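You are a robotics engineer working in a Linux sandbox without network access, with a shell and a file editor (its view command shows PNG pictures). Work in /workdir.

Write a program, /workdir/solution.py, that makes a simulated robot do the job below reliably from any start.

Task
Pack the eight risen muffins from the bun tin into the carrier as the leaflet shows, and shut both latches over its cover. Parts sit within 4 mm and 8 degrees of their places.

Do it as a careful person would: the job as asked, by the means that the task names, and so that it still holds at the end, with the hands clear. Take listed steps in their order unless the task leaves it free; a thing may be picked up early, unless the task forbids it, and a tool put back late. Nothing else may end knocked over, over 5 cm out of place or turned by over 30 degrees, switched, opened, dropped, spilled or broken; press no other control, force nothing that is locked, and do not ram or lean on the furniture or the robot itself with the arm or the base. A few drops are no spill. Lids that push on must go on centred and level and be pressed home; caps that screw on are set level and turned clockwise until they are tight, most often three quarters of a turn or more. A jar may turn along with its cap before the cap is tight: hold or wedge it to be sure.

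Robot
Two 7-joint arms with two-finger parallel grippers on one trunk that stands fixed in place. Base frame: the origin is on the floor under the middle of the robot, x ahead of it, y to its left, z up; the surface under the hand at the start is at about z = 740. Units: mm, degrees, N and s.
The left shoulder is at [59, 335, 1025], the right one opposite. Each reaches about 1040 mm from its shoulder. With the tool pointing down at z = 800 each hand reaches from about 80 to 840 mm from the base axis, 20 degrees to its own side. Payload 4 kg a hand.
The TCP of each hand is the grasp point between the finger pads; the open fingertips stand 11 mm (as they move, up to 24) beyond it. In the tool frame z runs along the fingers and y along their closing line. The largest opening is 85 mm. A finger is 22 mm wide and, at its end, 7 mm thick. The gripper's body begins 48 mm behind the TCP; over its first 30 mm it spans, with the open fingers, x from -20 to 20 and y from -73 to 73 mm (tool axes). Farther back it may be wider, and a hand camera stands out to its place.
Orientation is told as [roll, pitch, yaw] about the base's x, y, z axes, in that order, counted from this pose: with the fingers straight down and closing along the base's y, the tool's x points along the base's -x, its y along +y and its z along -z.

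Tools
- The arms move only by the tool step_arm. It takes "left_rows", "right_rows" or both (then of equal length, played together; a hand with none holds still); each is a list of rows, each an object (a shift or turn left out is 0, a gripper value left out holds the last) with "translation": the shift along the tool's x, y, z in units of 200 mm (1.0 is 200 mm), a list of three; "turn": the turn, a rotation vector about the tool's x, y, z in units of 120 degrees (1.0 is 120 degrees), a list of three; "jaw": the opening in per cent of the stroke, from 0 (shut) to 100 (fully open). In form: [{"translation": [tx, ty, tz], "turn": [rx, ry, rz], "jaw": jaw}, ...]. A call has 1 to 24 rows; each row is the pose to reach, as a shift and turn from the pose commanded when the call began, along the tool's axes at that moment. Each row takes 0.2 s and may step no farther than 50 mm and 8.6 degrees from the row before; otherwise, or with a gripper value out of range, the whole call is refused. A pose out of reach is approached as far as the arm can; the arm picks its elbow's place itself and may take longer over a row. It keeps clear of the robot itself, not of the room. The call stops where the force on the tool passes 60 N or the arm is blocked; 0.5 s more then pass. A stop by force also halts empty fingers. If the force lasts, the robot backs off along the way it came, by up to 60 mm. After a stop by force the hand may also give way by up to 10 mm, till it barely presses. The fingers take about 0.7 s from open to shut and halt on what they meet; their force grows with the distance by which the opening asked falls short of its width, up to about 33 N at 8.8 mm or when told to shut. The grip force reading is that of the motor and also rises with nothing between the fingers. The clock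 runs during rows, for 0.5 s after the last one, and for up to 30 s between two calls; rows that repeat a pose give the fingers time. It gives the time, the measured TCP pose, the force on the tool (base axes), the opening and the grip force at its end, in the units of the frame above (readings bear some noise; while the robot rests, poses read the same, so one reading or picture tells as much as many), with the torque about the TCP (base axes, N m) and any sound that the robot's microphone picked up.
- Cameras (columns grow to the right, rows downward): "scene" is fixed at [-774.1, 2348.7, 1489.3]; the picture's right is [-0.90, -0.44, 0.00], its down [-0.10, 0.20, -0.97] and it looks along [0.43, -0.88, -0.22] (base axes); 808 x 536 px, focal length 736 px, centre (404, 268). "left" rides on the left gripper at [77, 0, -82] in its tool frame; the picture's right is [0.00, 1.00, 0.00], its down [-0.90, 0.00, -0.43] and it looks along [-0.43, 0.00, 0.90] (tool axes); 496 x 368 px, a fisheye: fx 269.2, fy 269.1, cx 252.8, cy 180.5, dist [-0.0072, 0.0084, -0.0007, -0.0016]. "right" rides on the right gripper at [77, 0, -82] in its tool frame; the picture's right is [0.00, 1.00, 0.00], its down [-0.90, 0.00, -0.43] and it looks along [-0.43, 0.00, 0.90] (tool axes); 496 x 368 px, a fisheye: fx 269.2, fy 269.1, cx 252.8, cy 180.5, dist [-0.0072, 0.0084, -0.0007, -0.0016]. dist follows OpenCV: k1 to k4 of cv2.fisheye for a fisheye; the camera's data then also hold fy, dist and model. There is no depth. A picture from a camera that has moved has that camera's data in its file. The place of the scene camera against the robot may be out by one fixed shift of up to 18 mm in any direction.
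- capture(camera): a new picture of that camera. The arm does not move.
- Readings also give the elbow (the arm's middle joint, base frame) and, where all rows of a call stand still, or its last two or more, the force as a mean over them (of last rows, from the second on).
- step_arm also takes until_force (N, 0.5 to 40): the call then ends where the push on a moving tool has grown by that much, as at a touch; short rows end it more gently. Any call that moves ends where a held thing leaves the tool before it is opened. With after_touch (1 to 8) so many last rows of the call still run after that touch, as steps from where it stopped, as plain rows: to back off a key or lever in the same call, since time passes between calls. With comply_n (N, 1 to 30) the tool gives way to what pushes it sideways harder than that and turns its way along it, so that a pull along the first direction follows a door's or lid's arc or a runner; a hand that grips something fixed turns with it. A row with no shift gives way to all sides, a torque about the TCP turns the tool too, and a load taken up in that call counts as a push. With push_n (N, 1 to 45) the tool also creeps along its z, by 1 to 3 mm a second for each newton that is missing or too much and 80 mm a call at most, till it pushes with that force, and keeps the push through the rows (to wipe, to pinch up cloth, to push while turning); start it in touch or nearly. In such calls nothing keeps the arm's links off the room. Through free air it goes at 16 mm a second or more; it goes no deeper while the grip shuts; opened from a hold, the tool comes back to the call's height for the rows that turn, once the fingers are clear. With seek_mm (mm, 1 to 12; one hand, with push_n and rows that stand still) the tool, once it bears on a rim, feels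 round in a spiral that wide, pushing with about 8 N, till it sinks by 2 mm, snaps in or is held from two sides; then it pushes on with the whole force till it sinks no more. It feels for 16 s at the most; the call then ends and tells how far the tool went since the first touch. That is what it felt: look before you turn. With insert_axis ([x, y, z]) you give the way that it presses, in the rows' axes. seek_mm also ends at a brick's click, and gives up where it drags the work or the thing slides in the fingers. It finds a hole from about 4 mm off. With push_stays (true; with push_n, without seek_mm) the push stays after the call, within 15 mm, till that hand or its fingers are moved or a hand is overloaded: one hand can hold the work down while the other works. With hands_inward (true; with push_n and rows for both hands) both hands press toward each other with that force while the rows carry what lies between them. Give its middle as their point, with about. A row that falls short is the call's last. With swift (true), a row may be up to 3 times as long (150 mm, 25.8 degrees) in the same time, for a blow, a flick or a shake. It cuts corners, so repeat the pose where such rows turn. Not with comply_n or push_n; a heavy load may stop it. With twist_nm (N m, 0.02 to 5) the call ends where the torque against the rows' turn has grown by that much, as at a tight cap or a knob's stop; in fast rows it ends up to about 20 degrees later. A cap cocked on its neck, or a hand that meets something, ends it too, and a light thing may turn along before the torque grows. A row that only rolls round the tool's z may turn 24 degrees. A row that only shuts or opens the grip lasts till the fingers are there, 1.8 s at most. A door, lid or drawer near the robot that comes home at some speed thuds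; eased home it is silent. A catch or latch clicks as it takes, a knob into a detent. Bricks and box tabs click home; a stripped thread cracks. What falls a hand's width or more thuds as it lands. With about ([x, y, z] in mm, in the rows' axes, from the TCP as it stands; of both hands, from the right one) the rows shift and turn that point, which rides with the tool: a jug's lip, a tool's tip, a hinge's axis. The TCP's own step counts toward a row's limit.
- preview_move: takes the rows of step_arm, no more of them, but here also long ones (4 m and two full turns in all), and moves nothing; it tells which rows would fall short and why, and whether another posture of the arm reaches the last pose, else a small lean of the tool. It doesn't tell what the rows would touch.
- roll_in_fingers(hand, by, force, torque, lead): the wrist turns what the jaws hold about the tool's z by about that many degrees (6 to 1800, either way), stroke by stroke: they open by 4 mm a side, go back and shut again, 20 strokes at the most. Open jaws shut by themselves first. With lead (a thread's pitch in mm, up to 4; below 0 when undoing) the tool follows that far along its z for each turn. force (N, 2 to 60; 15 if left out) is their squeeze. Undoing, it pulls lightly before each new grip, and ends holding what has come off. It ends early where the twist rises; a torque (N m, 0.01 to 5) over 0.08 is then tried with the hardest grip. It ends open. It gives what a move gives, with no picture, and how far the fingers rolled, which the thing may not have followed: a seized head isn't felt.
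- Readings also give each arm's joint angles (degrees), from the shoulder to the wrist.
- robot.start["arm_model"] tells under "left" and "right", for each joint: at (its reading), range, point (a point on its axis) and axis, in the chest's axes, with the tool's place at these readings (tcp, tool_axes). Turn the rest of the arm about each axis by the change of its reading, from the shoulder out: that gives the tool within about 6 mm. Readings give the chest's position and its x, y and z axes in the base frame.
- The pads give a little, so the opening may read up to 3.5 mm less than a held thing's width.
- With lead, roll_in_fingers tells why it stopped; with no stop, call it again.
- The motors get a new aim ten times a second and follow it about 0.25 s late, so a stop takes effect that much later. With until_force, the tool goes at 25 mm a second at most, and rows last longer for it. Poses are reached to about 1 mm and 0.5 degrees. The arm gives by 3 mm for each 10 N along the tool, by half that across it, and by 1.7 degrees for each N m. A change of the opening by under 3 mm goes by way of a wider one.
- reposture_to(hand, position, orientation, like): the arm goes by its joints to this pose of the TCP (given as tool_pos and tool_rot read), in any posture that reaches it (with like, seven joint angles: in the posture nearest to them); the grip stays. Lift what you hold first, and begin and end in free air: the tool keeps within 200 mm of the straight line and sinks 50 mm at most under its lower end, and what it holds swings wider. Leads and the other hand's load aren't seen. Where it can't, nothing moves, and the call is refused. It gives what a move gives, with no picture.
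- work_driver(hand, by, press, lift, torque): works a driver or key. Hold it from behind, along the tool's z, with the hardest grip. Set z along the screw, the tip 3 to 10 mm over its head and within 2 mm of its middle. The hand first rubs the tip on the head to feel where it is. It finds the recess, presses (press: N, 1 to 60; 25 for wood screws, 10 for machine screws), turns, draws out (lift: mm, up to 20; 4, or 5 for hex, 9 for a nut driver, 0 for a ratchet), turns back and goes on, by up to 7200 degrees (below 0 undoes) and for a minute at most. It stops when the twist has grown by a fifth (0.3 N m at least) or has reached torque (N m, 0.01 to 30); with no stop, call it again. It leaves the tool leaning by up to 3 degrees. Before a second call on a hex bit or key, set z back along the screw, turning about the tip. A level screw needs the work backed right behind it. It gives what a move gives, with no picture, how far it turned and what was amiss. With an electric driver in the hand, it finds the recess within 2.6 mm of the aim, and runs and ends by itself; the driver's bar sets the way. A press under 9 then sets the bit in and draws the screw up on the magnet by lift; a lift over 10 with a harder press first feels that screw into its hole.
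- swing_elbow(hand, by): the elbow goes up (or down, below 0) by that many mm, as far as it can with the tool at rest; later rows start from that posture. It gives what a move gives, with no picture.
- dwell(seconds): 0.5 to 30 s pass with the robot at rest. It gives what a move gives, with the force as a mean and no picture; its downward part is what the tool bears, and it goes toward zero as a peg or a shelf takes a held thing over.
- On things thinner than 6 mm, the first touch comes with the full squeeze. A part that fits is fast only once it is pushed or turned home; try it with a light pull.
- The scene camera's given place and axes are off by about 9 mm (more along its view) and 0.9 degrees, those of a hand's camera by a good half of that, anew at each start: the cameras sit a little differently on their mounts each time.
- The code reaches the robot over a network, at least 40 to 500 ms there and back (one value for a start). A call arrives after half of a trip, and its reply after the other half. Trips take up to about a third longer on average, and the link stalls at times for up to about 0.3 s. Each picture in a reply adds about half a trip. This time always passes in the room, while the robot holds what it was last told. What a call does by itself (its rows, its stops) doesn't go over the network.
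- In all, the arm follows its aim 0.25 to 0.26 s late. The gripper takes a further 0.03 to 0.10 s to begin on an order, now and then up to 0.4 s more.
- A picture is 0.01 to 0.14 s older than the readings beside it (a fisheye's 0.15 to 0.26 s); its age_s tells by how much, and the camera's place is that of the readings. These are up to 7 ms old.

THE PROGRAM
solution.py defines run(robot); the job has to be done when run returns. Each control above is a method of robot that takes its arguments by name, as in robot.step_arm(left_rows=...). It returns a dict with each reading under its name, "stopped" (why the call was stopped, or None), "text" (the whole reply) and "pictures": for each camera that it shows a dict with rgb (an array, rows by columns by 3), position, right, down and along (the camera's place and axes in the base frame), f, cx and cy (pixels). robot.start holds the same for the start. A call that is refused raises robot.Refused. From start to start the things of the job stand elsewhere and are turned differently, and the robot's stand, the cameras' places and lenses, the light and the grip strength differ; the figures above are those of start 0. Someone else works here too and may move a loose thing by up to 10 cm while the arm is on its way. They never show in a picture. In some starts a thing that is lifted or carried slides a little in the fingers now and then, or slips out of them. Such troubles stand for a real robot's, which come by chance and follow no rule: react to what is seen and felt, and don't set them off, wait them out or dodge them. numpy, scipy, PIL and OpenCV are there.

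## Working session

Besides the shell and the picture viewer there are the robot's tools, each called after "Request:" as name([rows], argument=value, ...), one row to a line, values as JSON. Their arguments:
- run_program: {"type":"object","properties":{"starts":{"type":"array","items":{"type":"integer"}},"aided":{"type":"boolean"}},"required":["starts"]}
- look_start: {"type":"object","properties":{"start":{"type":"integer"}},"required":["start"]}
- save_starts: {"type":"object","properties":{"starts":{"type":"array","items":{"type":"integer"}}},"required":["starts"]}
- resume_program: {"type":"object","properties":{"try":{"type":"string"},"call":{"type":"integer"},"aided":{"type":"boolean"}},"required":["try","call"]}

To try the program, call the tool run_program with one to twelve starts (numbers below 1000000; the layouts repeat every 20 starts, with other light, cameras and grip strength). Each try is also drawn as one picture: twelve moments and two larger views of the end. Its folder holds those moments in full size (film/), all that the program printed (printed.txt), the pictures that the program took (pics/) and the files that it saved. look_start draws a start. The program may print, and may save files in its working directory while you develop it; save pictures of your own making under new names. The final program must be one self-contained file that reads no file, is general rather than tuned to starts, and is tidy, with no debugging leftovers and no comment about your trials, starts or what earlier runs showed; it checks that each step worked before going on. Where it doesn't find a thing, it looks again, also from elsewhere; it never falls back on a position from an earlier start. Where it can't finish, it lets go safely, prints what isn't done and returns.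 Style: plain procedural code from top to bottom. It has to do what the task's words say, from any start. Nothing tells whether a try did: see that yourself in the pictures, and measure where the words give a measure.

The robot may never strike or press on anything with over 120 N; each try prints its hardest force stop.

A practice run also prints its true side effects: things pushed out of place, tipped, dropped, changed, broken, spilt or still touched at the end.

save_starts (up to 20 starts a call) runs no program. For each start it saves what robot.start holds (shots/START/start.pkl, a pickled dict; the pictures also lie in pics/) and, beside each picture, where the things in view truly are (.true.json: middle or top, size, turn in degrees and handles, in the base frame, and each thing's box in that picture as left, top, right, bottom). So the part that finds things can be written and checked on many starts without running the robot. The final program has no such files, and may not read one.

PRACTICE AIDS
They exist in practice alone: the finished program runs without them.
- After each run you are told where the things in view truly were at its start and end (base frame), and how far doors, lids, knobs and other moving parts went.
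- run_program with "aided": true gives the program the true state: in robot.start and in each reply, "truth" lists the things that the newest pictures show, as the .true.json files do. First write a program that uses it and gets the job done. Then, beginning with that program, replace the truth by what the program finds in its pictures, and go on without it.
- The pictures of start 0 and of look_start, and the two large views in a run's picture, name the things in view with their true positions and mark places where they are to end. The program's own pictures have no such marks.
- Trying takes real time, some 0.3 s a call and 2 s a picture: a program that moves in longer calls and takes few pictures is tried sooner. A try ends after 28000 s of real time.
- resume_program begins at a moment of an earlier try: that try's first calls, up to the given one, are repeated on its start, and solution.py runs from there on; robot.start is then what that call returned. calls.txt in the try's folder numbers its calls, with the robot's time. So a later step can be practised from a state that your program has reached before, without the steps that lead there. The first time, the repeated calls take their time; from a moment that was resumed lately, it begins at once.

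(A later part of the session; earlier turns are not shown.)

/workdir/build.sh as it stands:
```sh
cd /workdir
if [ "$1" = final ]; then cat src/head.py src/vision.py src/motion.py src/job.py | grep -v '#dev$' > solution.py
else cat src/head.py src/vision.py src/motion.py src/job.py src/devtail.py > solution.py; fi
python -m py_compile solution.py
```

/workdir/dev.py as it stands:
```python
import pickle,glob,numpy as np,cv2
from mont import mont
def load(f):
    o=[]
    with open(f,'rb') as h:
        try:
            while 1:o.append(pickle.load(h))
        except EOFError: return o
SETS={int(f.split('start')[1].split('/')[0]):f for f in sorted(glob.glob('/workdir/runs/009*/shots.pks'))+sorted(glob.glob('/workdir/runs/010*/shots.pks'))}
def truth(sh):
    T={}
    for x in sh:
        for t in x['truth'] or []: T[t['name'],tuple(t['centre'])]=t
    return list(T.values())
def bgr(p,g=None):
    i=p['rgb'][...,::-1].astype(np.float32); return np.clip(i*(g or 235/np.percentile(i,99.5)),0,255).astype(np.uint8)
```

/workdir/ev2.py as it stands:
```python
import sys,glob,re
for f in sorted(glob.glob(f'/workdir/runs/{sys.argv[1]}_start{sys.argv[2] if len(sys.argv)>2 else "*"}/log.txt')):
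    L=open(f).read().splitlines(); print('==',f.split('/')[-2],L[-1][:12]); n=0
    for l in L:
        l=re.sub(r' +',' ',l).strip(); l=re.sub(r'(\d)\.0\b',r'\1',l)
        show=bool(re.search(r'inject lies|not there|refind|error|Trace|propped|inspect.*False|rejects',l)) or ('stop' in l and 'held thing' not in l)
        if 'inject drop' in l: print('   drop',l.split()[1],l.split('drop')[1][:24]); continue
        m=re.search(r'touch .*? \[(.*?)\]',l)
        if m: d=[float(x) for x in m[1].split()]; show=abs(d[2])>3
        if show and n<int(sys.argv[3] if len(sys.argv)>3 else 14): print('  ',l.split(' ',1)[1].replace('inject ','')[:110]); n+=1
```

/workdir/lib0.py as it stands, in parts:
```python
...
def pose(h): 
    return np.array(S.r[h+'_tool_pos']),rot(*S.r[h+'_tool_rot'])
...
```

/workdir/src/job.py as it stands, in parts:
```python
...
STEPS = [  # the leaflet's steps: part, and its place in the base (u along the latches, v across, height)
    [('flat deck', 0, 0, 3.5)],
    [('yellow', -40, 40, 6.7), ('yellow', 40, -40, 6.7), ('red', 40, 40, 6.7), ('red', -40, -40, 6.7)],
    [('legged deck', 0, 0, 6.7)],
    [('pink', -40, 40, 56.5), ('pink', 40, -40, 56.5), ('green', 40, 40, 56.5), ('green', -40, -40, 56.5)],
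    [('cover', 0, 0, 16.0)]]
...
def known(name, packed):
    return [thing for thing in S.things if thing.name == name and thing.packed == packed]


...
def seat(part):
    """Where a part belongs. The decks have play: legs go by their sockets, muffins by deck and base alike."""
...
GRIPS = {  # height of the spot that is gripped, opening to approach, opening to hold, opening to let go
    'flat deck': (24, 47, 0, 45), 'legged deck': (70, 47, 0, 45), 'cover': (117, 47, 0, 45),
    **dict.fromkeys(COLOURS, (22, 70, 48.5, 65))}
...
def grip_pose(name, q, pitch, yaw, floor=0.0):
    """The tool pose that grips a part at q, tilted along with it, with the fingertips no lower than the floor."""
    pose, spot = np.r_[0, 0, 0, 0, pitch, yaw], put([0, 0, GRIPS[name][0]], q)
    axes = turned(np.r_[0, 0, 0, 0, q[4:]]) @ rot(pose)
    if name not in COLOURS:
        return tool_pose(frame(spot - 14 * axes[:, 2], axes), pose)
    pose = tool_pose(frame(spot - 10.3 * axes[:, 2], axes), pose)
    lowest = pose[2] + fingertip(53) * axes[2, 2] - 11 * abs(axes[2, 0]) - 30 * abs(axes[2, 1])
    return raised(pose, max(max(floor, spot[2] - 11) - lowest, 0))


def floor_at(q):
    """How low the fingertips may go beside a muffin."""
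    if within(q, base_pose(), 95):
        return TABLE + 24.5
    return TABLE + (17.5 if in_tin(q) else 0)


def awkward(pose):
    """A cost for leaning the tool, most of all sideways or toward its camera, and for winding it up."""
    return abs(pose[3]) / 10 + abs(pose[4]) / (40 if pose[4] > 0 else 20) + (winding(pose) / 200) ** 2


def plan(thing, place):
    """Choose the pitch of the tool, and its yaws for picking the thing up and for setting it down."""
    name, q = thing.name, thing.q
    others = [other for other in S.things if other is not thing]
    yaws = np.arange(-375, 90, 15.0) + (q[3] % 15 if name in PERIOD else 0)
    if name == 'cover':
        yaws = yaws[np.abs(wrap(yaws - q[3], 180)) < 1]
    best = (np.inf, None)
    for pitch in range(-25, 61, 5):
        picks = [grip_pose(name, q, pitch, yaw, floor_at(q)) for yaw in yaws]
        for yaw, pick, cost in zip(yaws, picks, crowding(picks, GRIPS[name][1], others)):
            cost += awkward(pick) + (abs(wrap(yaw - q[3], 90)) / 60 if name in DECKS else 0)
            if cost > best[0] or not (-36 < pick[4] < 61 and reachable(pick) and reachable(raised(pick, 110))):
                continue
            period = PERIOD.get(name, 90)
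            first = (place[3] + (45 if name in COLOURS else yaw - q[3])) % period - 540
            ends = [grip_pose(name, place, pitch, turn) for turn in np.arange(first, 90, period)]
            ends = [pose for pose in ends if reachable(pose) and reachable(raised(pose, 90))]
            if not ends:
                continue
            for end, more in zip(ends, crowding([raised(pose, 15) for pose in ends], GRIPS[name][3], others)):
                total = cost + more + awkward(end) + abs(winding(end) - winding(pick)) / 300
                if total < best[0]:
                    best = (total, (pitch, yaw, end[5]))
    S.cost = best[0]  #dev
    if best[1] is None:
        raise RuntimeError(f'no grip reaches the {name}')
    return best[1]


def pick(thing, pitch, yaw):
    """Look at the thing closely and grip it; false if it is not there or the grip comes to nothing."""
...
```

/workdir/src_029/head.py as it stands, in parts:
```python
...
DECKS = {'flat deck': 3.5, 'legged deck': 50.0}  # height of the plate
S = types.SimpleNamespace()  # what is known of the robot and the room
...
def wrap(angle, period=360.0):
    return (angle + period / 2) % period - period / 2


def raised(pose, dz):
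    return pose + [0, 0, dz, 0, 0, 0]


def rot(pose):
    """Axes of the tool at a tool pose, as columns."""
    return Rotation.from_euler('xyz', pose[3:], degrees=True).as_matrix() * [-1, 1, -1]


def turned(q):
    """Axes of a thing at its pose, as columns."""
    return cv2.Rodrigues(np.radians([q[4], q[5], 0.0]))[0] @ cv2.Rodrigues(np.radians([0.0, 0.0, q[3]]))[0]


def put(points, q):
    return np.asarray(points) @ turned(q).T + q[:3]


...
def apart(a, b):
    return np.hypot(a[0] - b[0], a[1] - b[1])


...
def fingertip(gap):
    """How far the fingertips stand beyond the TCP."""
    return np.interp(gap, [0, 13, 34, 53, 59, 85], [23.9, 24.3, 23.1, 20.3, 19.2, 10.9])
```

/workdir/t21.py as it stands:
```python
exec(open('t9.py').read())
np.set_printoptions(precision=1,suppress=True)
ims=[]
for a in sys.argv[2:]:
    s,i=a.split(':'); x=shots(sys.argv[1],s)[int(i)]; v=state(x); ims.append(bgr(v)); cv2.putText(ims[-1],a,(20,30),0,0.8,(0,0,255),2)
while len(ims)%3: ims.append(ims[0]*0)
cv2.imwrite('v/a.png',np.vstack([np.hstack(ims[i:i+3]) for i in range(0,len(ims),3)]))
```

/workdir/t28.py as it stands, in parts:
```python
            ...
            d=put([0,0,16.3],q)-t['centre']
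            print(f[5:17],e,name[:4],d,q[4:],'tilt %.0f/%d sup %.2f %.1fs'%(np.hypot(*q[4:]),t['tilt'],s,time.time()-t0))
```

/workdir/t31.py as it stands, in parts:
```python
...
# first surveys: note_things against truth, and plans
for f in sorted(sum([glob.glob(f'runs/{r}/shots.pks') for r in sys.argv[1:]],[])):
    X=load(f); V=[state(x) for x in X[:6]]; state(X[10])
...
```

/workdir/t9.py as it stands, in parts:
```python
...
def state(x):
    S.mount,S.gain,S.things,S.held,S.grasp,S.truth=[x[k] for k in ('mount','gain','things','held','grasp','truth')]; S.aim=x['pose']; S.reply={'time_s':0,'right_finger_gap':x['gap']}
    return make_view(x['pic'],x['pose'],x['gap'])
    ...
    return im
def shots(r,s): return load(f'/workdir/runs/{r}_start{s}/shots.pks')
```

Request:
run_program(starts=[206,210,211,214,217,220,221,222], aided=true)

```text
start 206: the program ran to its end; ended at 1334 s after 660 calls; force stops 0; side effects: none; picture: runs/030_start206/film.png
truly, at the start (base frame, mm): carrier base middle [451.0, -197.0, 751.0], turned -2.0 degrees; flat deck middle [289.0, -470.0, 756.0], turned -101.0 degrees; legged deck middle [491.0, -443.0, 779.0], turned -90.0 degrees; small red muffin middle [539.0, 105.0, 756.0], turned 141.0 degrees; small yellow muffin middle [542.0, 9.0, 756.0], turned 159.0 degrees; small red muffin middle [443.0, -8.0, 759.0], turned 31.0 degrees; small yellow muffin middle [443.0, 65.0, 759.0], turned 106.0 degrees; small green muffin middle [358.0, 230.0, 756.0], turned -81.0 degrees; small pink muffin middle [297.0, -8.0, 759.0], turned 78.0 degrees; small green muffin middle [370.0, -8.0, 759.0], turned 125.0 degrees; small pink muffin middle [264.0, -98.0, 756.0], turned -127.0 degrees; carrier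 cover middle [365.0, -704.0, 801.0], turned -112.0 degrees; sunken muffin middle [370.0, 65.0, 755.0], turned 12.0 degrees; bun tin middle [370.0, 65.0, 748.0], turned -90.0 degrees; carrier right latch middle [566.0, -201.0, 755.0], turned to 65.0 degrees (shut 0.0, open 65.0); carrier leaflet middle [705.0, -153.0, 873.0], turned -91.0 degrees
truly, at the end (base frame, mm): carrier base middle [455.0, -196.0, 751.0], turned -2.0 degrees; flat deck middle [455.0, -197.0, 760.0], turned -2.0 degrees; legged deck middle [456.0, -197.0, 786.0], turned -92.0 degrees; small red muffin middle [496.0, -158.0, 763.0], turned 125.0 degrees; small yellow muffin middle [492.0, -238.0, 763.0], turned 144.0 degrees; small red muffin middle [414.0, -236.0, 763.0], turned 55.0 degrees; small yellow muffin middle [418.0, -155.0, 763.0], turned 108.0 degrees; small green muffin middle [358.0, 230.0, 756.0], turned -81.0 degrees; small pink muffin middle [494.0, -239.0, 812.0], turned 76.0 degrees; small green muffin middle [370.0, -8.0, 759.0], turned 125.0 degrees; small pink muffin middle [296.0, -147.0, 756.0], turned 106.0 degrees; carrier cover middle [365.0, -704.0, 801.0], turned -112.0 degrees; carrier left latch middle [340.0, -192.0, 755.0], turned to 65.0 degrees (shut 0.0, open 65.0); folded blue t-shirt middle [542.0, 471.0, 771.0], turned -89.0 degrees; carrier right latch middle [569.0, -201.0, 755.0], turned to 65.0 degrees (shut 0.0, open 65.0); folded navy t-shirt middle [545.0, 475.0, 750.0], turned -91.0 degrees
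truly, parts that move: carrier right latch turns from 0 (shut) to 65 (open) degrees: 65 at the start, 65 to 65 on the way, 65 at the end; carrier left latch turns from 0 (shut) to 65 (open) degrees: 65 at the start, 65 to 65 on the way, 65 at the end
Stopped (could not seat: pink, green, green). Not done: upper muffins, cover, latches.

start 210: the program ran to its end; ended at 984 s after 521 calls; force stops 0; side effects: none; picture: runs/030_start210/film.png
truly, at the start (base frame, mm): carrier base middle [369.0, -121.0, 751.0], turned 93.0 degrees; flat deck middle [345.0, -379.0, 756.0], turned -87.0 degrees; legged deck middle [540.0, -382.0, 779.0], turned 95.0 degrees; small red muffin middle [312.0, 283.0, 756.0], turned 17.0 degrees; small yellow muffin middle [413.0, 283.0, 756.0], turned 122.0 degrees; small red muffin middle [635.0, 66.0, 756.0], turned -27.0 degrees; small yellow muffin middle [593.0, -94.0, 756.0], turned 8.0 degrees; small green muffin middle [587.0, 204.0, 756.0], turned -164.0 degrees; small pink muffin middle [347.0, 42.0, 759.0], turned 78.0 degrees; small green muffin middle [420.0, 42.0, 759.0], turned 125.0 degrees; small pink muffin middle [503.0, 298.0, 756.0], turned -69.0 degrees; carrier cover middle [492.0, -655.0, 801.0], turned 44.0 degrees; carrier left latch middle [374.0, -236.0, 755.0], turned to 65.0 degrees (shut 0.0, open 65.0); sunken muffin middle [420.0, 115.0, 755.0], turned 12.0 degrees; bun tin middle [420.0, 115.0, 748.0], turned -90.0 degrees; carrier leaflet middle [757.0, -218.0, 873.0], turned -93.0 degrees
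truly, at the end (base frame, mm): carrier base middle [369.0, -121.0, 751.0], turned 93.0 degrees; flat deck middle [369.0, -121.0, 760.0], turned 3.0 degrees; legged deck middle [369.0, -120.0, 786.0], turned 93.0 degrees; small red muffin middle [411.0, -159.0, 763.0], turned -26.0 degrees; small yellow muffin middle [406.0, -79.0, 763.0], turned 95.0 degrees; small red muffin middle [326.0, -84.0, 763.0], turned 11.0 degrees; small yellow muffin middle [330.0, -162.0, 763.0], turned 24.0 degrees; small green muffin middle [410.0, -156.0, 812.0], turned -177.0 degrees; small pink muffin middle [331.0, -160.0, 812.0], turned -6.0 degrees; small green muffin middle [328.0, -82.0, 812.0], turned 113.0 degrees; small pink muffin middle [407.0, -78.0, 812.0], turned -97.0 degrees; carrier cover middle [368.0, -120.0, 817.0], turned 93.0 degrees; carrier left latch middle [374.0, -220.0, 763.0], turned to 0.1 degrees (shut 0.0, open 65.0); carrier right latch middle [364.0, -21.0, 763.0], turned to 0.0 degrees (shut 0.0, open 65.0); sunken muffin middle [420.0, 115.0, 755.0], turned 12.0 degrees; bun tin middle [420.0, 115.0, 748.0], turned -90.0 degrees
truly, parts that move: carrier left latch turns from 0 (shut) to 65 (open) degrees: 65 at the start, 0.1 to 65 on the way, 0.1 at the end; carrier right latch turns from 0 (shut) to 65 (open) degrees: 59.6 at the start, 0 to 59.7 on the way, 0 at the end
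Done: the muffins are packed and both latches are shut.

start 211: the program ran to its end; ended at 924 s after 499 calls; force stops 0; side effects: none; picture: runs/030_start211/film.png
truly, at the start (base frame, mm): carrier base middle [432.0, -122.0, 751.0], turned 84.0 degrees; flat deck middle [335.0, -353.0, 756.0], turned -88.0 degrees; legged deck middle [536.0, -345.0, 779.0], turned -89.0 degrees; small red muffin middle [347.0, 165.0, 759.0], turned -35.0 degrees; small yellow muffin middle [463.0, 350.0, 756.0], turned 40.0 degrees; small red muffin middle [614.0, 141.0, 756.0], turned -11.0 degrees; small yellow muffin middle [493.0, 165.0, 759.0], turned 106.0 degrees; small green muffin middle [284.0, 346.0, 756.0], turned 153.0 degrees; small pink muffin middle [347.0, 92.0, 759.0], turned 78.0 degrees; small green muffin middle [575.0, 44.0, 756.0], turned 71.0 degrees; small pink muffin middle [591.0, 241.0, 756.0], turned 158.0 degrees; carrier cover middle [514.0, -593.0, 801.0], turned 123.0 degrees; sunken muffin middle [420.0, 165.0, 755.0], turned 12.0 degrees; bun tin middle [420.0, 165.0, 748.0], turned -90.0 degrees; carrier left latch middle [420.0, -236.0, 755.0], turned to 65.0 degrees (shut 0.0, open 65.0); carrier right latch middle [444.0, -8.0, 755.0], turned to 65.0 degrees (shut 0.0, open 65.0)
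truly, at the end (base frame, mm): carrier base middle [432.0, -121.0, 751.0], turned 84.0 degrees; flat deck middle [433.0, -120.0, 760.0], turned -6.0 degrees; legged deck middle [433.0, -119.0, 786.0], turned -6.0 degrees; small red muffin middle [397.0, -76.0, 763.0], turned -38.0 degrees; small yellow muffin middle [477.0, -85.0, 763.0], turned 18.0 degrees; small red muffin middle [468.0, -164.0, 763.0], turned -33.0 degrees; small yellow muffin middle [388.0, -155.0, 763.0], turned 139.0 degrees; small green muffin middle [468.0, -163.0, 812.0], turned 102.0 degrees; small pink muffin middle [389.0, -152.0, 812.0], turned 91.0 degrees; small green muffin middle [398.0, -77.0, 812.0], turned 79.0 degrees; small pink muffin middle [476.0, -84.0, 812.0], turned 140.0 degrees; carrier cover middle [432.0, -122.0, 817.0], turned -96.0 degrees; carrier left latch middle [421.0, -220.0, 763.0], turned to 0.1 degrees (shut 0.0, open 65.0); carrier right latch middle [443.0, -22.0, 763.0], turned to 0.0 degrees (shut 0.0, open 65.0); carrier leaflet middle [770.0, -136.0, 873.0], turned -97.0 degrees; folded blue t-shirt middle [592.0, 571.0, 771.0], turned -89.0 degrees
truly, parts that move: carrier left latch turns from 0 (shut) to 65 (open) degrees: 65 at the start, 0.1 to 65 on the way, 0.1 at the end; carrier right latch turns from 0 (shut) to 65 (open) degrees: 65 at the start, 0 to 65 on the way, 0 at the end
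Done: the muffins are packed and both latches are shut.

start 214: the program ran to its end; ended at 981 s after 474 calls; force stops 0; side effects: none; picture: runs/030_start214/film.png
truly, at the start (base frame, mm): carrier base middle [408.0, -246.0, 751.0], turned -87.0 degrees; flat deck middle [341.0, -489.0, 756.0], turned -91.0 degrees; legged deck middle [533.0, -486.0, 779.0], turned -95.0 degrees; small red muffin middle [412.0, 207.0, 756.0], turned 104.0 degrees; small yellow muffin middle [420.0, 88.0, 759.0], turned 40.0 degrees; small red muffin middle [598.0, 38.0, 756.0], turned -59.0 degrees; small yellow muffin middle [493.0, 15.0, 759.0], turned 106.0 degrees; small green muffin middle [347.0, 88.0, 759.0], turned -7.0 degrees; small pink muffin middle [576.0, -91.0, 756.0], turned -103.0 degrees; small green muffin middle [420.0, -58.0, 759.0], turned 125.0 degrees; small pink muffin middle [582.0, 182.0, 756.0], turned 136.0 degrees; carrier cover middle [458.0, -732.0, 801.0], turned 58.0 degrees; carrier leaflet middle [750.0, -257.0, 873.0], turned -89.0 degrees; carrier right latch middle [413.0, -361.0, 755.0], turned to 65.0 degrees (shut 0.0, open 65.0); sunken muffin middle [420.0, 15.0, 755.0], turned 12.0 degrees; bun tin middle [420.0, 15.0, 748.0], turned -90.0 degrees
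truly, at the end (base frame, mm): carrier base middle [408.0, -245.0, 751.0], turned -87.0 degrees; flat deck middle [408.0, -246.0, 760.0], turned -87.0 degrees; legged deck middle [408.0, -245.0, 786.0], turned -87.0 degrees; small red muffin middle [450.0, -284.0, 763.0], turned 60.0 degrees; small yellow muffin middle [445.0, -204.0, 763.0], turned 42.0 degrees; small red muffin middle [366.0, -209.0, 763.0], turned -61.0 degrees; small yellow muffin middle [370.0, -287.0, 763.0], turned 81.0 degrees; small green muffin middle [449.0, -282.0, 812.0], turned -48.0 degrees; small pink muffin middle [370.0, -285.0, 812.0], turned -87.0 degrees; small green muffin middle [366.0, -208.0, 812.0], turned 112.0 degrees; small pink muffin middle [446.0, -204.0, 812.0], turned 125.0 degrees; carrier cover middle [407.0, -246.0, 817.0], turned 93.0 degrees; carrier right latch middle [413.0, -345.0, 763.0], turned to 0.1 degrees (shut 0.0, open 65.0); carrier left latch middle [403.0, -146.0, 763.0], turned to 0.0 degrees (shut 0.0, open 65.0); carrier leaflet middle [750.0, -257.0, 873.0], turned -89.0 degrees; sunken muffin middle [420.0, 15.0, 755.0], turned 12.0 degrees
truly, parts that move: carrier right latch turns from 0 (shut) to 65 (open) degrees: 65 at the start, 0.1 to 65 on the way, 0.1 at the end; carrier left latch turns from 0 (shut) to 65 (open) degrees: 65 at the start, 0 to 65 on the way, 0 at the end
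Done: the muffins are packed and both latches are shut.

start 217: the program ran to its end; ended at 752 s after 340 calls; force stops 0; side effects: none; picture: runs/030_start217/film.png
truly, at the start (base frame, mm): carrier base middle [520.0, -137.0, 751.0], turned 96.0 degrees; flat deck middle [352.0, -377.0, 756.0], turned -93.0 degrees; legged deck middle [544.0, -354.0, 779.0], turned -85.0 degrees; small red muffin middle [560.0, 47.0, 756.0], turned 65.0 degrees; small yellow muffin middle [420.0, 238.0, 759.0], turned 40.0 degrees; small red muffin middle [324.0, -39.0, 756.0], turned -12.0 degrees; small yellow muffin middle [576.0, 157.0, 756.0], turned 76.0 degrees; small green muffin middle [426.0, 349.0, 756.0], turned 144.0 degrees; small pink muffin middle [360.0, -140.0, 756.0], turned -113.0 degrees; small green muffin middle [420.0, 92.0, 759.0], turned 125.0 degrees; small pink muffin middle [493.0, 238.0, 759.0], turned -54.0 degrees; carrier cover middle [486.0, -598.0, 801.0], turned -177.0 degrees; sunken muffin middle [420.0, 165.0, 755.0], turned 12.0 degrees; bun tin middle [420.0, 165.0, 748.0], turned -90.0 degrees; carrier right latch middle [507.0, -23.0, 755.0], turned to 65.0 degrees (shut 0.0, open 65.0); carrier left latch middle [532.0, -251.0, 755.0], turned to 65.0 degrees (shut 0.0, open 65.0)
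truly, at the end (base frame, mm): carrier base middle [520.0, -137.0, 751.0], turned 96.0 degrees; flat deck middle [520.0, -137.0, 760.0], turned -84.0 degrees; legged deck middle [544.0, -354.0, 779.0], turned -85.0 degrees; small red muffin middle [560.0, 48.0, 756.0], turned 65.0 degrees; small yellow muffin middle [484.0, -181.0, 763.0], turned 45.0 degrees; small red muffin middle [324.0, -39.0, 756.0], turned -12.0 degrees; small yellow muffin middle [570.0, -21.0, 763.0], turned -47.0 degrees; small green muffin middle [426.0, 349.0, 756.0], turned 144.0 degrees; small pink muffin middle [360.0, -140.0, 756.0], turned -113.0 degrees; small green muffin middle [420.0, 92.0, 759.0], turned 125.0 degrees; small pink muffin middle [493.0, 238.0, 759.0], turned -54.0 degrees; carrier cover middle [486.0, -598.0, 801.0], turned -177.0 degrees; carrier left latch middle [532.0, -251.0, 755.0], turned to 65.0 degrees (shut 0.0, open 65.0); folded blue t-shirt middle [592.0, 571.0, 771.0], turned -89.0 degrees
truly, parts that move: carrier right latch turns from 0 (shut) to 65 (open) degrees: 65 at the start, 65 to 65 on the way, 65 at the end; carrier left latch turns from 0 (shut) to 65 (open) degrees: 65 at the start, 65 to 65 on the way, 65 at the end
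Stopped (could not seat: yellow, red, red). Not done: lower muffins, legged deck, upper muffins, cover, latches.

start 220: the program ran to its end; ended at 1006 s after 528 calls; force stops 0; side effects: none; picture: runs/030_start220/film.png
truly, at the start (base frame, mm): carrier base middle [439.0, -152.0, 751.0], turned 81.0 degrees; flat deck middle [280.0, -431.0, 756.0], turned -91.0 degrees; legged deck middle [479.0, -392.0, 779.0], turned -86.0 degrees; small red muffin middle [297.0, 115.0, 759.0], turned -35.0 degrees; small yellow muffin middle [247.0, 286.0, 756.0], turned 131.0 degrees; small red muffin middle [271.0, -271.0, 756.0], turned 150.0 degrees; small yellow muffin middle [443.0, 115.0, 759.0], turned 106.0 degrees; small green muffin middle [604.0, 178.0, 756.0], turned -168.0 degrees; small pink muffin middle [277.0, -62.0, 756.0], turned -160.0 degrees; small green muffin middle [527.0, 59.0, 756.0], turned -77.0 degrees; small pink muffin middle [455.0, 277.0, 756.0], turned 122.0 degrees; carrier cover middle [421.0, -671.0, 801.0], turned 131.0 degrees; carrier left latch middle [421.0, -265.0, 755.0], turned to 65.0 degrees (shut 0.0, open 65.0); sunken muffin middle [370.0, 115.0, 755.0], turned 12.0 degrees; bun tin middle [370.0, 115.0, 748.0], turned -90.0 degrees; carrier right latch middle [458.0, -39.0, 755.0], turned to 65.0 degrees (shut 0.0, open 65.0)
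truly, at the end (base frame, mm): carrier base middle [439.0, -151.0, 751.0], turned 81.0 degrees; flat deck middle [439.0, -151.0, 760.0], turned -10.0 degrees; legged deck middle [439.0, -150.0, 786.0], turned -10.0 degrees; small red muffin middle [471.0, -197.0, 763.0], turned -44.0 degrees; small yellow muffin middle [483.0, -118.0, 763.0], turned 76.0 degrees; small red muffin middle [406.0, -106.0, 763.0], turned 157.0 degrees; small yellow muffin middle [393.0, -184.0, 763.0], turned 113.0 degrees; small green muffin middle [471.0, -194.0, 812.0], turned 165.0 degrees; small pink muffin middle [394.0, -180.0, 812.0], turned 160.0 degrees; small green muffin middle [407.0, -104.0, 812.0], turned -70.0 degrees; small pink muffin middle [484.0, -117.0, 812.0], turned 82.0 degrees; carrier cover middle [439.0, -152.0, 817.0], turned -100.0 degrees; carrier left latch middle [423.0, -250.0, 763.0], turned to 0.1 degrees (shut 0.0, open 65.0); carrier right latch middle [456.0, -53.0, 763.0], turned to 0.0 degrees (shut 0.0, open 65.0); carrier leaflet middle [705.0, -110.0, 873.0], turned -95.0 degrees; folded blue t-shirt middle [542.0, 521.0, 771.0], turned -89.0 degrees
truly, parts that move: carrier left latch turns from 0 (shut) to 65 (open) degrees: 65 at the start, 0.1 to 65 on the way, 0.1 at the end; carrier right latch turns from 0 (shut) to 65 (open) degrees: 65 at the start, 0 to 65 on the way, 0 at the end
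Done: the muffins are packed and both latches are shut.

start 221: the program ran to its end; ended at 1228 s after 568 calls; force stops 0; side effects: none; picture: runs/030_start221/film.png
truly, at the start (base frame, mm): carrier base middle [496.0, -193.0, 751.0], turned -174.0 degrees; flat deck middle [344.0, -443.0, 756.0], turned -89.0 degrees; legged deck middle [559.0, -439.0, 779.0], turned -84.0 degrees; small red muffin middle [317.0, -235.0, 756.0], turned -114.0 degrees; small yellow muffin middle [420.0, 138.0, 759.0], turned 40.0 degrees; small red muffin middle [493.0, -8.0, 759.0], turned 31.0 degrees; small yellow muffin middle [328.0, 254.0, 756.0], turned 82.0 degrees; small green muffin middle [347.0, 138.0, 759.0], turned -7.0 degrees; small pink muffin middle [444.0, 237.0, 756.0], turned -89.0 degrees; small green muffin middle [420.0, -8.0, 759.0], turned 125.0 degrees; small pink muffin middle [570.0, 131.0, 756.0], turned -109.0 degrees; carrier cover middle [415.0, -723.0, 801.0], turned 15.0 degrees; sunken muffin middle [420.0, 65.0, 755.0], turned 12.0 degrees; bun tin middle [420.0, 65.0, 748.0], turned -90.0 degrees; carrier right latch middle [382.0, -205.0, 755.0], turned to 65.0 degrees (shut 0.0, open 65.0); carrier left latch middle [610.0, -181.0, 755.0], turned to 65.0 degrees (shut 0.0, open 65.0)
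truly, at the end (base frame, mm): carrier base middle [496.0, -193.0, 751.0], turned -174.0 degrees; flat deck middle [495.0, -193.0, 760.0], turned -84.0 degrees; legged deck middle [495.0, -192.0, 786.0], turned -84.0 degrees; small red muffin middle [460.0, -237.0, 763.0], turned -124.0 degrees; small yellow muffin middle [539.0, -228.0, 763.0], turned -24.0 degrees; small red muffin middle [531.0, -149.0, 763.0], turned 37.0 degrees; small yellow muffin middle [451.0, -158.0, 763.0], turned 41.0 degrees; small green muffin middle [347.0, 138.0, 759.0], turned -7.0 degrees; small pink muffin middle [451.0, -157.0, 812.0], turned -128.0 degrees; small green muffin middle [420.0, -8.0, 759.0], turned 125.0 degrees; small pink muffin middle [466.0, -68.0, 761.0], turned 94.0 degrees; carrier cover middle [415.0, -723.0, 801.0], turned 15.0 degrees; carrier right latch middle [382.0, -205.0, 755.0], turned to 65.0 degrees (shut 0.0, open 65.0)
truly, parts that move: carrier right latch turns from 0 (shut) to 65 (open) degrees: 65 at the start, 65 to 65 on the way, 65 at the end; carrier left latch turns from 0 (shut) to 65 (open) degrees: 65 at the start, 65 to 65 on the way, 65 at the end
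Stopped (could not seat: pink, green, green). Not done: upper muffins, cover, latches.

start 222: the program ran to its end; ended at 757 s after 439 calls; force stops 0; side effects: none; picture: runs/030_start222/film.png
truly, at the start (base frame, mm): carrier base middle [468.0, -202.0, 751.0], turned -110.0 degrees; flat deck middle [335.0, -457.0, 756.0], turned -93.0 degrees; legged deck middle [525.0, -433.0, 779.0], turned -91.0 degrees; small red muffin middle [347.0, 65.0, 759.0], turned -35.0 degrees; small yellow muffin middle [590.0, 17.0, 756.0], turned -66.0 degrees; small red muffin middle [562.0, 100.0, 756.0], turned -176.0 degrees; small yellow muffin middle [633.0, 213.0, 756.0], turned 50.0 degrees; small green muffin middle [347.0, 138.0, 759.0], turned -7.0 degrees; small pink muffin middle [347.0, -8.0, 759.0], turned 78.0 degrees; small green muffin middle [420.0, -8.0, 759.0], turned 125.0 degrees; small pink muffin middle [445.0, 247.0, 756.0], turned 117.0 degrees; carrier cover middle [433.0, -679.0, 801.0], turned -1.0 degrees; carrier right latch middle [429.0, -310.0, 755.0], turned to 65.0 degrees (shut 0.0, open 65.0); sunken muffin middle [420.0, 65.0, 755.0], turned 12.0 degrees; carrier left latch middle [508.0, -94.0, 755.0], turned to 65.0 degrees (shut 0.0, open 65.0); bun tin middle [420.0, 65.0, 748.0], turned -90.0 degrees
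truly, at the end (base frame, mm): carrier base middle [469.0, -199.0, 751.0], turned -110.0 degrees; flat deck middle [469.0, -199.0, 760.0], turned -20.0 degrees; legged deck middle [469.0, -199.0, 786.0], turned -20.0 degrees; small red muffin middle [447.0, -148.0, 763.0], turned -72.0 degrees; small yellow muffin middle [419.0, -224.0, 763.0], turned -147.0 degrees; small red muffin middle [492.0, -251.0, 763.0], turned -150.0 degrees; small yellow muffin middle [520.0, -175.0, 763.0], turned 30.0 degrees; small green muffin middle [492.0, -250.0, 812.0], turned -55.0 degrees; small pink muffin middle [418.0, -222.0, 812.0], turned 59.0 degrees; small green muffin middle [445.0, -148.0, 812.0], turned 104.0 degrees; small pink muffin middle [520.0, -175.0, 812.0], turned 82.0 degrees; carrier cover middle [469.0, -199.0, 817.0], turned 70.0 degrees; carrier right latch middle [436.0, -293.0, 763.0], turned to 0.1 degrees (shut 0.0, open 65.0); carrier left latch middle [503.0, -106.0, 763.0], turned to 0.0 degrees (shut 0.0, open 65.0); carrier leaflet middle [752.0, -203.0, 873.0], turned -93.0 degrees; sunken muffin middle [420.0, 65.0, 755.0], turned 12.0 degrees
truly, parts that move: carrier right latch turns from 0 (shut) to 65 (open) degrees: 65 at the start, 0.1 to 65 on the way, 0.1 at the end; carrier left latch turns from 0 (shut) to 65 (open) degrees: 65 at the start, 0 to 65 on the way, 0 at the end
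Done: the muffins are packed and both latches are shut.
```

```bash
cd /workdir && python ev2.py 030 '*' 12
```

```text
== 030_start206 1323.5 #197 
   drop #17  yellow [ 45.6 216.4 0. 
   drop #35  red [0. 0. 8. 0. 0. 0.]
   #36 lies ('small red muffin', 415, -196, 777, 55)
   #37 inspect rejects red [ 413.3 -192.7 740.7 0. 0. 0. ] 0.24
   #46 pick red (-25, -75) [-0.3 0.5 2.2 19.7 1.5 1.9] propped
   #47 lies ('small red muffin', 419, -194, 776, 54)
   #48 inspect rejects red [ 419.7 -190.6 747.8 0. 0. 0. ] 0.17
   #57 pick red (-15, -75) [ -0.6 1.3 0.1 -22.5 4.5 1.6] propped
   #58 lies ('small red muffin', 419, -195, 776, 51)
   #59 inspect rejects red [ 418.4 -189.4 740.5 0. 0. 0. ] 0.30
   #68 pick red (-25, -75) [ -0.6 -0.1 -0.1 -19.2 -0.9 1.2] propped
   #87 lies ('small red muffin', 421, -194, 776, 52)
   #88 inspect rejects red [ 422.4 -191. 746.2 0. 0. 0. ] 0.17
   #97 pick red (-20, -75) [-0.1 1.2 1.2 0. 1.7 0.3] propped
   drop #113  pink [-76.4 46.5 0. 0. 
== 030_start210  981.4 #135 
   drop #17  yellow [116.6 31.1 0. 0
   drop #35  red [83.8 40.6 8. -0. 0
   #36 lies ('small red muffin', 476, -22, 765, 31)
   #46 pick red (15, -165) [ -0. 1. -0.4 -13.4 3.2 -1.9] propped
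   #56 not there any more legged deck
   drop #72  pink [ 15.3 205.6 -20.3
   drop #101  cover [ 21.9 -94.2 0. 0
   #102 lies ('carrier cover', 375, -281, 838, 29)
   #103 inspect rejects cover [388.7 -36.8 731. 4.2 0. 0. ] 0.35
   #112 pick cover (0, -87) [ 2.1 9.5 7.3 -0.6 6.3 -1.1] propped
   drop #112  cover [ 1.1 -32. 0. 0.2
   #113 lies ('carrier cover', 372, -204, 838, 28)
   #114 inspect rejects cover [ 373.1 -221.7 776.1 93. 0. 0. ] 0.59
   #114 inspect rejects cover [386. -35.5 737.6 3.5 0. 0. ] 0.22
   #123 pick cover (0, -86) [-2.7 12.5 15.8 -1.4 8.8 2.3] propped
== 030_start211  922.0 #126 
   drop #17  yellow [0. 0. 0. 0. 0. 
   #19 inspect yellow [ 10.2 -21.2 6.8 0. 0. 0. ] 0.96 False
   #28 pick yellow (0, -180) [ 0.6 -0.1 1.6 0.1 -0.8 -0.6] propped
   drop #36  red [-37.1 182.9 0. 0. 
   drop #62  pink [-15.3 93.8 0. -0.
   #63 lies ('small pink muffin', 363, -4, 765, 75)
   #73 pick pink (60, -90) [ 0.1 -1.2 -0.6 24.6 -1.9 0.1] propped
   drop #92  cover [ 13.7 -78.4 0. 0
   #93 lies ('carrier cover', 488, -231, 842, 33)
   #94 inspect rejects cover [ 531.3 -224.2 769.5 52. 0. 0. ] 0.35
   #94 inspect rejects cover [411.3 -34.8 751.6 -6.1 0. 0. ] 0.25
   #103 pick cover (0, -128) [-0.4 1.8 1.9 0.1 0.8 0.5] propped
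   drop #103  cover [ 76.8 -116.5 8. 
   #104 lies ('carrier cover', 493, -240, 839, 29)
   #114 pick cover (0, -128) [-0.7 2.2 0.6 -0.1 0.9 0.4] propped
== 030_start214  978.3 #121 
   drop #17  yellow [24.7 60.6 0. -0
   #19 inspect yellow [36.8 -4.7 7.7 0. 0. 0. ] 0.99 False
   #28 pick yellow (0, -105) [-0.8 -0.5 -0.4 0. 0.5 0.1] propped
   drop #36  red [105.3 112.3 8. -0.
   drop #62  pink [0. 0. 0. 0. 0. 0.
   drop #87  cover [ 13.4 -129.6 0. 
   #88 lies ('carrier cover', 405, -436, 827, 18)
   #89 inspect rejects cover [ 432.3 -160.5 734.1 2.7 0. 0. ] 0.32
   #98 pick cover (0, -95) [-3.7 2.3 0.3 0.2 0.8 1.4] propped
   drop #98  cover [ -2.7 -121. 0. -
   #99 lies ('carrier cover', 407, -396, 840, 30)
   #100 inspect rejects cover [ 431.6 -160.3 734.1 2.7 0. 0. ] 0.31
   #109 pick cover (0, -87) [ 0.3 3.6 2.1 -0.1 1.7 -0.2] propped
== 030_start217  743.1 #103 
   #17 not there any more yellow
   drop #27  yellow [ 57.8 139.2 0. 
   #28 lies ('small yellow muffin', 570, -21, 763, 129)
== 030_start220 1003.9 #136 
   drop #17  yellow [0. 0. 0. 0. 0. 
   #18 lies ('small yellow muffin', 401, -139, 771, 20)
   #19 inspect yellow [ -4.8 -33.1 6.8 0. 0. 0. ] 0.75 False
   #28 pick yellow (0, -60) [ 0.3 -0.5 0.2 7.6 -1.3 -0.4] propped
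   #29 lies ('small yellow muffin', 406, -139, 771, 23)
   #30 inspect yellow [ -0.7 -32.1 6.4 0. 0. 0. ] 0.60 False
   #39 pick yellow (0, -75) [-1.5 -0.4 -0.5 0. -1.3 2.9] propped
   drop #47  red [-115.3 -141.7 8. -
   drop #73  pink [-58.2 61.6 0. 0.2
   drop #102  cover [ -4.2 -121.9 0. 
   #103 lies ('carrier cover', 424, -346, 830, 14)
   #113 pick cover (0, -130) [-2.5 4.3 1.1 0.3 1.9 1.3] propped
   drop #113  cover [ -12.3 -150.1 0.
   #114 lies ('carrier cover', 424, -345, 830, 14)
   #124 pick cover (0, -128) [-3.5 2.1 -0.3 0.1 1. 1.9] propped
== 030_start221 1211.2 #165 
   drop #17  yellow [-6.4 59.1 0. -0
   #18 lies ('small yellow muffin', 468, -76, 765, 75)
   #19 inspect rejects yellow [472.1 -89. 758. 0. 0. 0. ] 0.34
   #31 inspect rejects yellow [472.6 -91.2 760.7 0. 0. 0. ] 0.16
   #40 pick yellow (-20, -75) [-1.1 0.7 0.3 32.1 2.4 0.2] propped
   #41 lies ('small yellow muffin', 465, -68, 765, 29)
   #51 pick yellow (0, -90) [-0.2 0.7 -0. 0. 2.3 0.3] propped
   drop #55  red [-183.5 -73.4 0. -0
   drop #81  pink [0. 0. 0. 0. 0. 0.
   #82 lies ('small pink muffin', 466, -68, 761, 148)
== 030_start222  754.9 #112 
   drop #17  yellow [0. 0. 0. 0. 0. 
   #19 inspect yellow [ 1.4 -25.2 7.3 0. 0. 0. ] 0.99 False
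   #28 pick yellow (0, -90) [-0.2 -0.6 0.2 -0. -1.4 0.5] propped
   drop #36  red [-12. 27. 0. 0. 0. 
   #37 lies ('small red muffin', 400, -73, 766, 39)
   #47 pick red (40, -45) [ 0.3 1.3 -0.1 0. 3.7 0.6] propped
   #57 not there any more legged deck
   drop #73  pink [-68.7 217.7 0. 0.
   drop #102  cover [0. 0. 0. 0. 0. 0
```

```bash
cd /workdir && grep -E "#(4[4-7]|5[6-8]|6[7-9]|7[0-9]|8[0-7]|9[7-9]) " runs/030_start206/log.txt | grep -v "found\|things\|inspect\|track" | cut -c1-150; python ev2.py 030 206 30 | tail -6; grep -E "#(28|29|39|40) " runs/030_start220/log.txt | grep -v "found\|things\|inspect\|track" | cut -c1-150;  grep -E "#(40|41) " runs/030_start221/log.txt | grep -v "found\|things\|inspect\|track" | cut -c1-150; python t21.py 030 206:45 206:46 206:47 206:69 220:28 221:40
```

```text
 327.3 #46 pick red (-25, -75) [-0.3  0.5  2.2 19.7  1.5  1.9] propped
 327.3 #46    truth red [1.4 0.3 0.7]  tilt 55 57.41
 335.3 #46 stop stopped in row 3 (right hand): the held thing left the tool; the commanded pose is now the measured one [ 414.4 -203.9  813.8   12.2  
 345.0 #47 inject lies ('small red muffin', 419.0, -194.0, 776.0, 54)
 405.3 #57 pick red (-15, -75) [ -0.6   1.3   0.1 -22.5   4.5   1.6] propped
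 405.3 #57    truth red [ 0.7 -0.2  0.5]  tilt 54 56.76
 414.6 #57 stop stopped in row 7 (right hand): the held thing left the tool; the commanded pose is now the measured one [ 417.9 -206.9  847.1   10.7  
 423.3 #58 inject lies ('small red muffin', 419.0, -195.0, 776.0, 51)
 485.3 #68 pick red (-25, -75) [ -0.6  -0.1  -0.1 -19.2  -0.9   1.2] propped
 485.3 #68    truth red [1.1 0.8 1.4]  tilt 51 53.95
 496.3 #69 grasp [-0.4  0.  -0.9] [0. 0. 0.] 0.97
 496.3 #69    truth red [ 0.9 -0.1  1. ]  tilt 2 0.24
 506.8 #72 grasp [-0.5  0.2 -1.1] [0. 0. 0.] 0.97
 506.8 #72    truth red [ 0.7 -0.1  1.1]  tilt 2 0.14
 517.4 #75 grasp [-0.5  0.2 -0.9] [0. 0. 0.] 0.96
 517.4 #75    truth red [ 1.1 -0.2  0.1]  tilt 2 0.12
 528.0 #78 grasp [-0.6  0.1 -1.1] [0. 0. 0.] 0.95
 528.0 #78    truth red [0.7 0.5 0.8]  tilt 2 0.12
 538.7 #81 grasp [-0.4 -0.  -0.9] [0. 0. 0.] 0.99
 538.7 #81    truth red [ 1.2 -0.   1.1]  tilt 2 0.12
 549.2 #84 grasp [-0.5  0.2 -1.1] [0. 0. 0.] 0.97
 549.2 #84    truth red [0.4 0.3 1.4]  tilt 2 0.03
 575.6 #87 inject lies ('small red muffin', 421.0, -194.0, 776.0, 52)
 638.2 #97 pick red (-20, -75) [-0.1  1.2  1.2  0.   1.7  0.3] propped
 638.2 #97    truth red [1.6 0.8 0.4]  tilt 52 55.34
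 649.0 #98 grasp [-0.5  0.2 -1.1] [0. 0. 0.] 0.77
 649.0 #98    truth red [ 1.8  0.2 -0. ]  tilt 4 0.25
 653.5 #99 grasp [-0.4 -0.1 -1. ] [0. 0. 0.] 0.74
 653.5 #99    truth red [1.5 0.2 0.3]  tilt 4 0.31
 656.5 #99 touch red [-0.4 -0.1  1.  -0.4 -0.2  0.3] False
   #68 pick red (-25, -75) [ -0.6 -0.1 -0.1 -19.2 -0.9 1.2] propped
   #87 lies ('small red muffin', 421, -194, 776, 52)
   #88 inspect rejects red [ 422.4 -191. 746.2 0. 0. 0. ] 0.17
   #97 pick red (-20, -75) [-0.1 1.2 1.2 0. 1.7 0.3] propped
   drop #113  pink [-76.4 46.5 0. 0. 
   #114 lies ('small pink muffin', 296, -147, 756, 180)
 204.2 #28 pick yellow (0, -60) [ 0.3 -0.5  0.2  7.6 -1.3 -0.4] propped
 204.2 #28    truth yellow [-0.   0.5  0.5]  tilt 20 18.39
 213.0 #28 stop stopped in row 3 (right hand): the held thing left the tool; the commanded pose is now the measured one [ 401.2 -145.6  814.3   11.   
 222.1 #29 inject lies ('small yellow muffin', 406.0, -139.0, 771.0, 23)
 288.8 #39 pick yellow (0, -75) [-1.5 -0.4 -0.5  0.  -1.3  2.9] propped
 288.8 #39    truth yellow [0.3 0.1 1.7]  tilt 23 23.09
 299.8 #40 grasp [-0.  -0.  -1.6] [0. 0. 0.] 0.76
 299.8 #40    truth yellow [0.5 0.1 1.8]  tilt 1 0.27
 305.7 #40 pick yellow (-20, -75) [-1.1  0.7  0.3 32.1  2.4  0.2] propped
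 305.7 #40    truth yellow [ 0.7 -0.5  0.9]  tilt 75 75.79
 315.2 #40 stop stopped in row 8 (right hand): the held thing left the tool; the commanded pose is now the measured one [ 480.1 -107.4  853.1   -5.5  
 326.0 #41 inject lies ('small yellow muffin', 465.0, -68.0, 765.0, 29)
```

View /workdir/v/a.png

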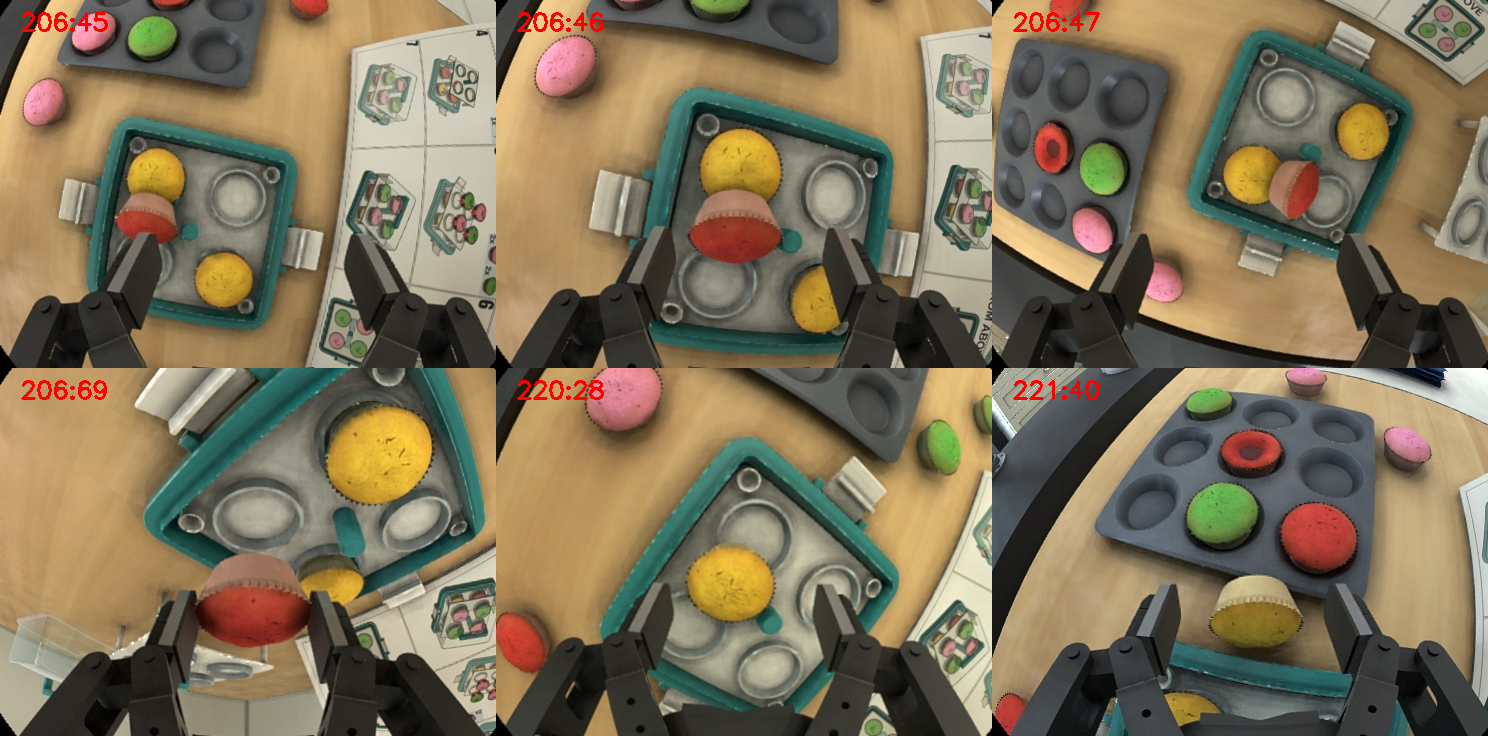

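```bash
cd /workdir && grep -E "#(69|70|71|72) track" runs/030_start206/log.txt | cut -c1-100; cat runs/02[1-7]_start*/log.txt | grep -o "pick [a-z ]* ([-0-9]*" | sed 's/yellow\|red\|pink\|green/muffin/' | sort | uniq -c | sort -k3,3 -k1,1nr | awk '{printf "%s; ",$0}' | tr -s ' '
```

```text
 496.3 #69 track base [ 0.9 -0.3  0. ] 0.17
 503.1 #71 track base [-0.1 -0.1 -0. ] 0.90
 506.8 #72 track base [ 1.  -0.2  0.1] 0.15
 67 pick cover (0; 60 pick flat deck (0; 13 pick flat deck (-5; 1 pick flat deck (-10; 50 pick legged deck (0; 211 pick muffin (0; 23 pick muffin (10; 21 pick muffin (5; 12 pick muffin (15; 11 pick muffin (25; 10 pick muffin (20; 9 pick muffin (-5; 4 pick muffin (30; 2 pick muffin (-10; 
```

```bash
cd /workdir && python - <<'EOF'
p='src/job.py'; s=open(p).read()
def rep(a,b):
    global s
    assert s.count(a)==1,a
    s=s.replace(a,b)
rep('''    lowest = pose[2] + fingertip(53) * axes[2, 2] - 11 * abs(axes[2, 0]) - 30 * abs(axes[2, 1])
    return raised(pose, max(max(floor, spot[2] - 11) - lowest, 0))
''','''    lowest = pose[2] + fingertip(53) * axes[2, 2] - 11 * abs(axes[2, 0])
    return raised(pose, max(max(floor + 30 * abs(axes[2, 1]), q[2] + 11 * turned(q)[2, 2]) - lowest, 0))
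''')
rep("for pitch in range(-25, 61, 5):","for pitch in range(-15, 61, 5):")
rep('''            cost += awkward(pick) + (abs(wrap(yaw - q[3], 90)) / 60 if name in DECKS else 0)
''','''            shallow = max((put([0, 0, GRIPS[name][0]], q) - pick[:3]) @ rot(pick)[:, 2] - 16, 0)
            cost += awkward(pick) + shallow + (abs(wrap(yaw - q[3], 90)) / 60 if name in DECKS else 0)
''')
open(p,'w').write(s)
EOF
sh build.sh; cat > t32.py <<'EOF'
exec(open('t9.py').read())
import re
np.set_printoptions(precision=1,suppress=True)
for f in sorted(sum([glob.glob(f'runs/{r}/shots.pks') for r in sys.argv[1:]],[])):
    X=load(f); L=open(f.replace('shots.pks','log.txt')).read()
    for e,name,old in re.findall(r'#(\d+) pick (yellow|red|pink|green) (\(.*?\))',L):
        e=int(e); state(X[e]); th=min(known(name,False),key=lambda t:apart(t.q,X[e]['pose']))
        part=[p for st in STEPS for p in st if p[0]==name][0]
        pitch,yaw,_=plan(th,seat(part)); g=grip_pose(name,th.q,pitch,yaw,floor_at(th.q)); d=(put([0,0,22],th.q)-g[:3])@rot(g)
        if th.q[4:].any() or abs(pitch-eval(old)[0])>5: print(f[5:17],e,name[:4],'tilt %.0f'%np.hypot(*th.q[4:]),old,(pitch,int(yaw)),g[3:5],'spot',d,'cost %.1f'%S.cost)
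EOF
python t32.py '030*'
```

```text
030_start206 46 red tilt 56 (-25, -75) (45, -255) [-11.9  -9.9] spot [ 0.9  1.1 15.5] cost 4.8
030_start206 57 red tilt 52 (-15, -75) (-10, -75) [12.6 40.9] spot [-5.1 -1.3 16.1] cost 3.8
030_start206 68 red tilt 55 (-25, -75) (-5, -90) [ 0.8 49.8] spot [-6.5 -0.1 15.8] cost 5.0
030_start206 97 red tilt 54 (-20, -75) (45, -255) [-11.   -7.7] spot [ 0.6  0.9 14.9] cost 4.4
030_start210 46 red tilt 32 (15, -165) (15, -165) [ -3.9 -17.2] spot [ 1.   0.2 13.6] cost 1.8
030_start211 28 yell tilt 0 (0, -180) (0, -180) [-0.1  0.5] spot [ 0.   0.  10.3] cost 0.9
030_start211 73 pink tilt 74 (60, -90) (60, -90) [ -5.2 -14.3] spot [ 2.9  1.  21.5] cost 9.0
030_start214 28 yell tilt 2 (0, -105) (0, -105) [ 0.2 -2.2] spot [-0.  -0.  10.3] cost 0.7
030_start220 28 yell tilt 20 (0, -60) (-10, -60) [10.9  6.4] spot [-0.6 -1.1 15.8] cost 3.5
030_start220 39 yell tilt 24 (0, -75) (0, -75) [ 6.7 23.3] spot [-2.5 -0.7 16. ] cost 3.3
030_start221 40 yell tilt 73 (-20, -75) (-15, -75) [-7.8 58.2] spot [-9.7  0.8 16.3] cost 4.1
030_start221 51 yell tilt 28 (0, -90) (0, -90) [-0.  27.8] spot [-2.   0.  14.1] cost 1.3
030_start222 28 yell tilt 1 (0, -90) (0, -90) [-0.7 -0.5] spot [ 0.  -0.  10.3] cost 0.9
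030_start222 47 red tilt 41 (40, -45) (40, -45) [14.8  1.3] spot [-0.  -0.4 11.9] cost 3.4
```

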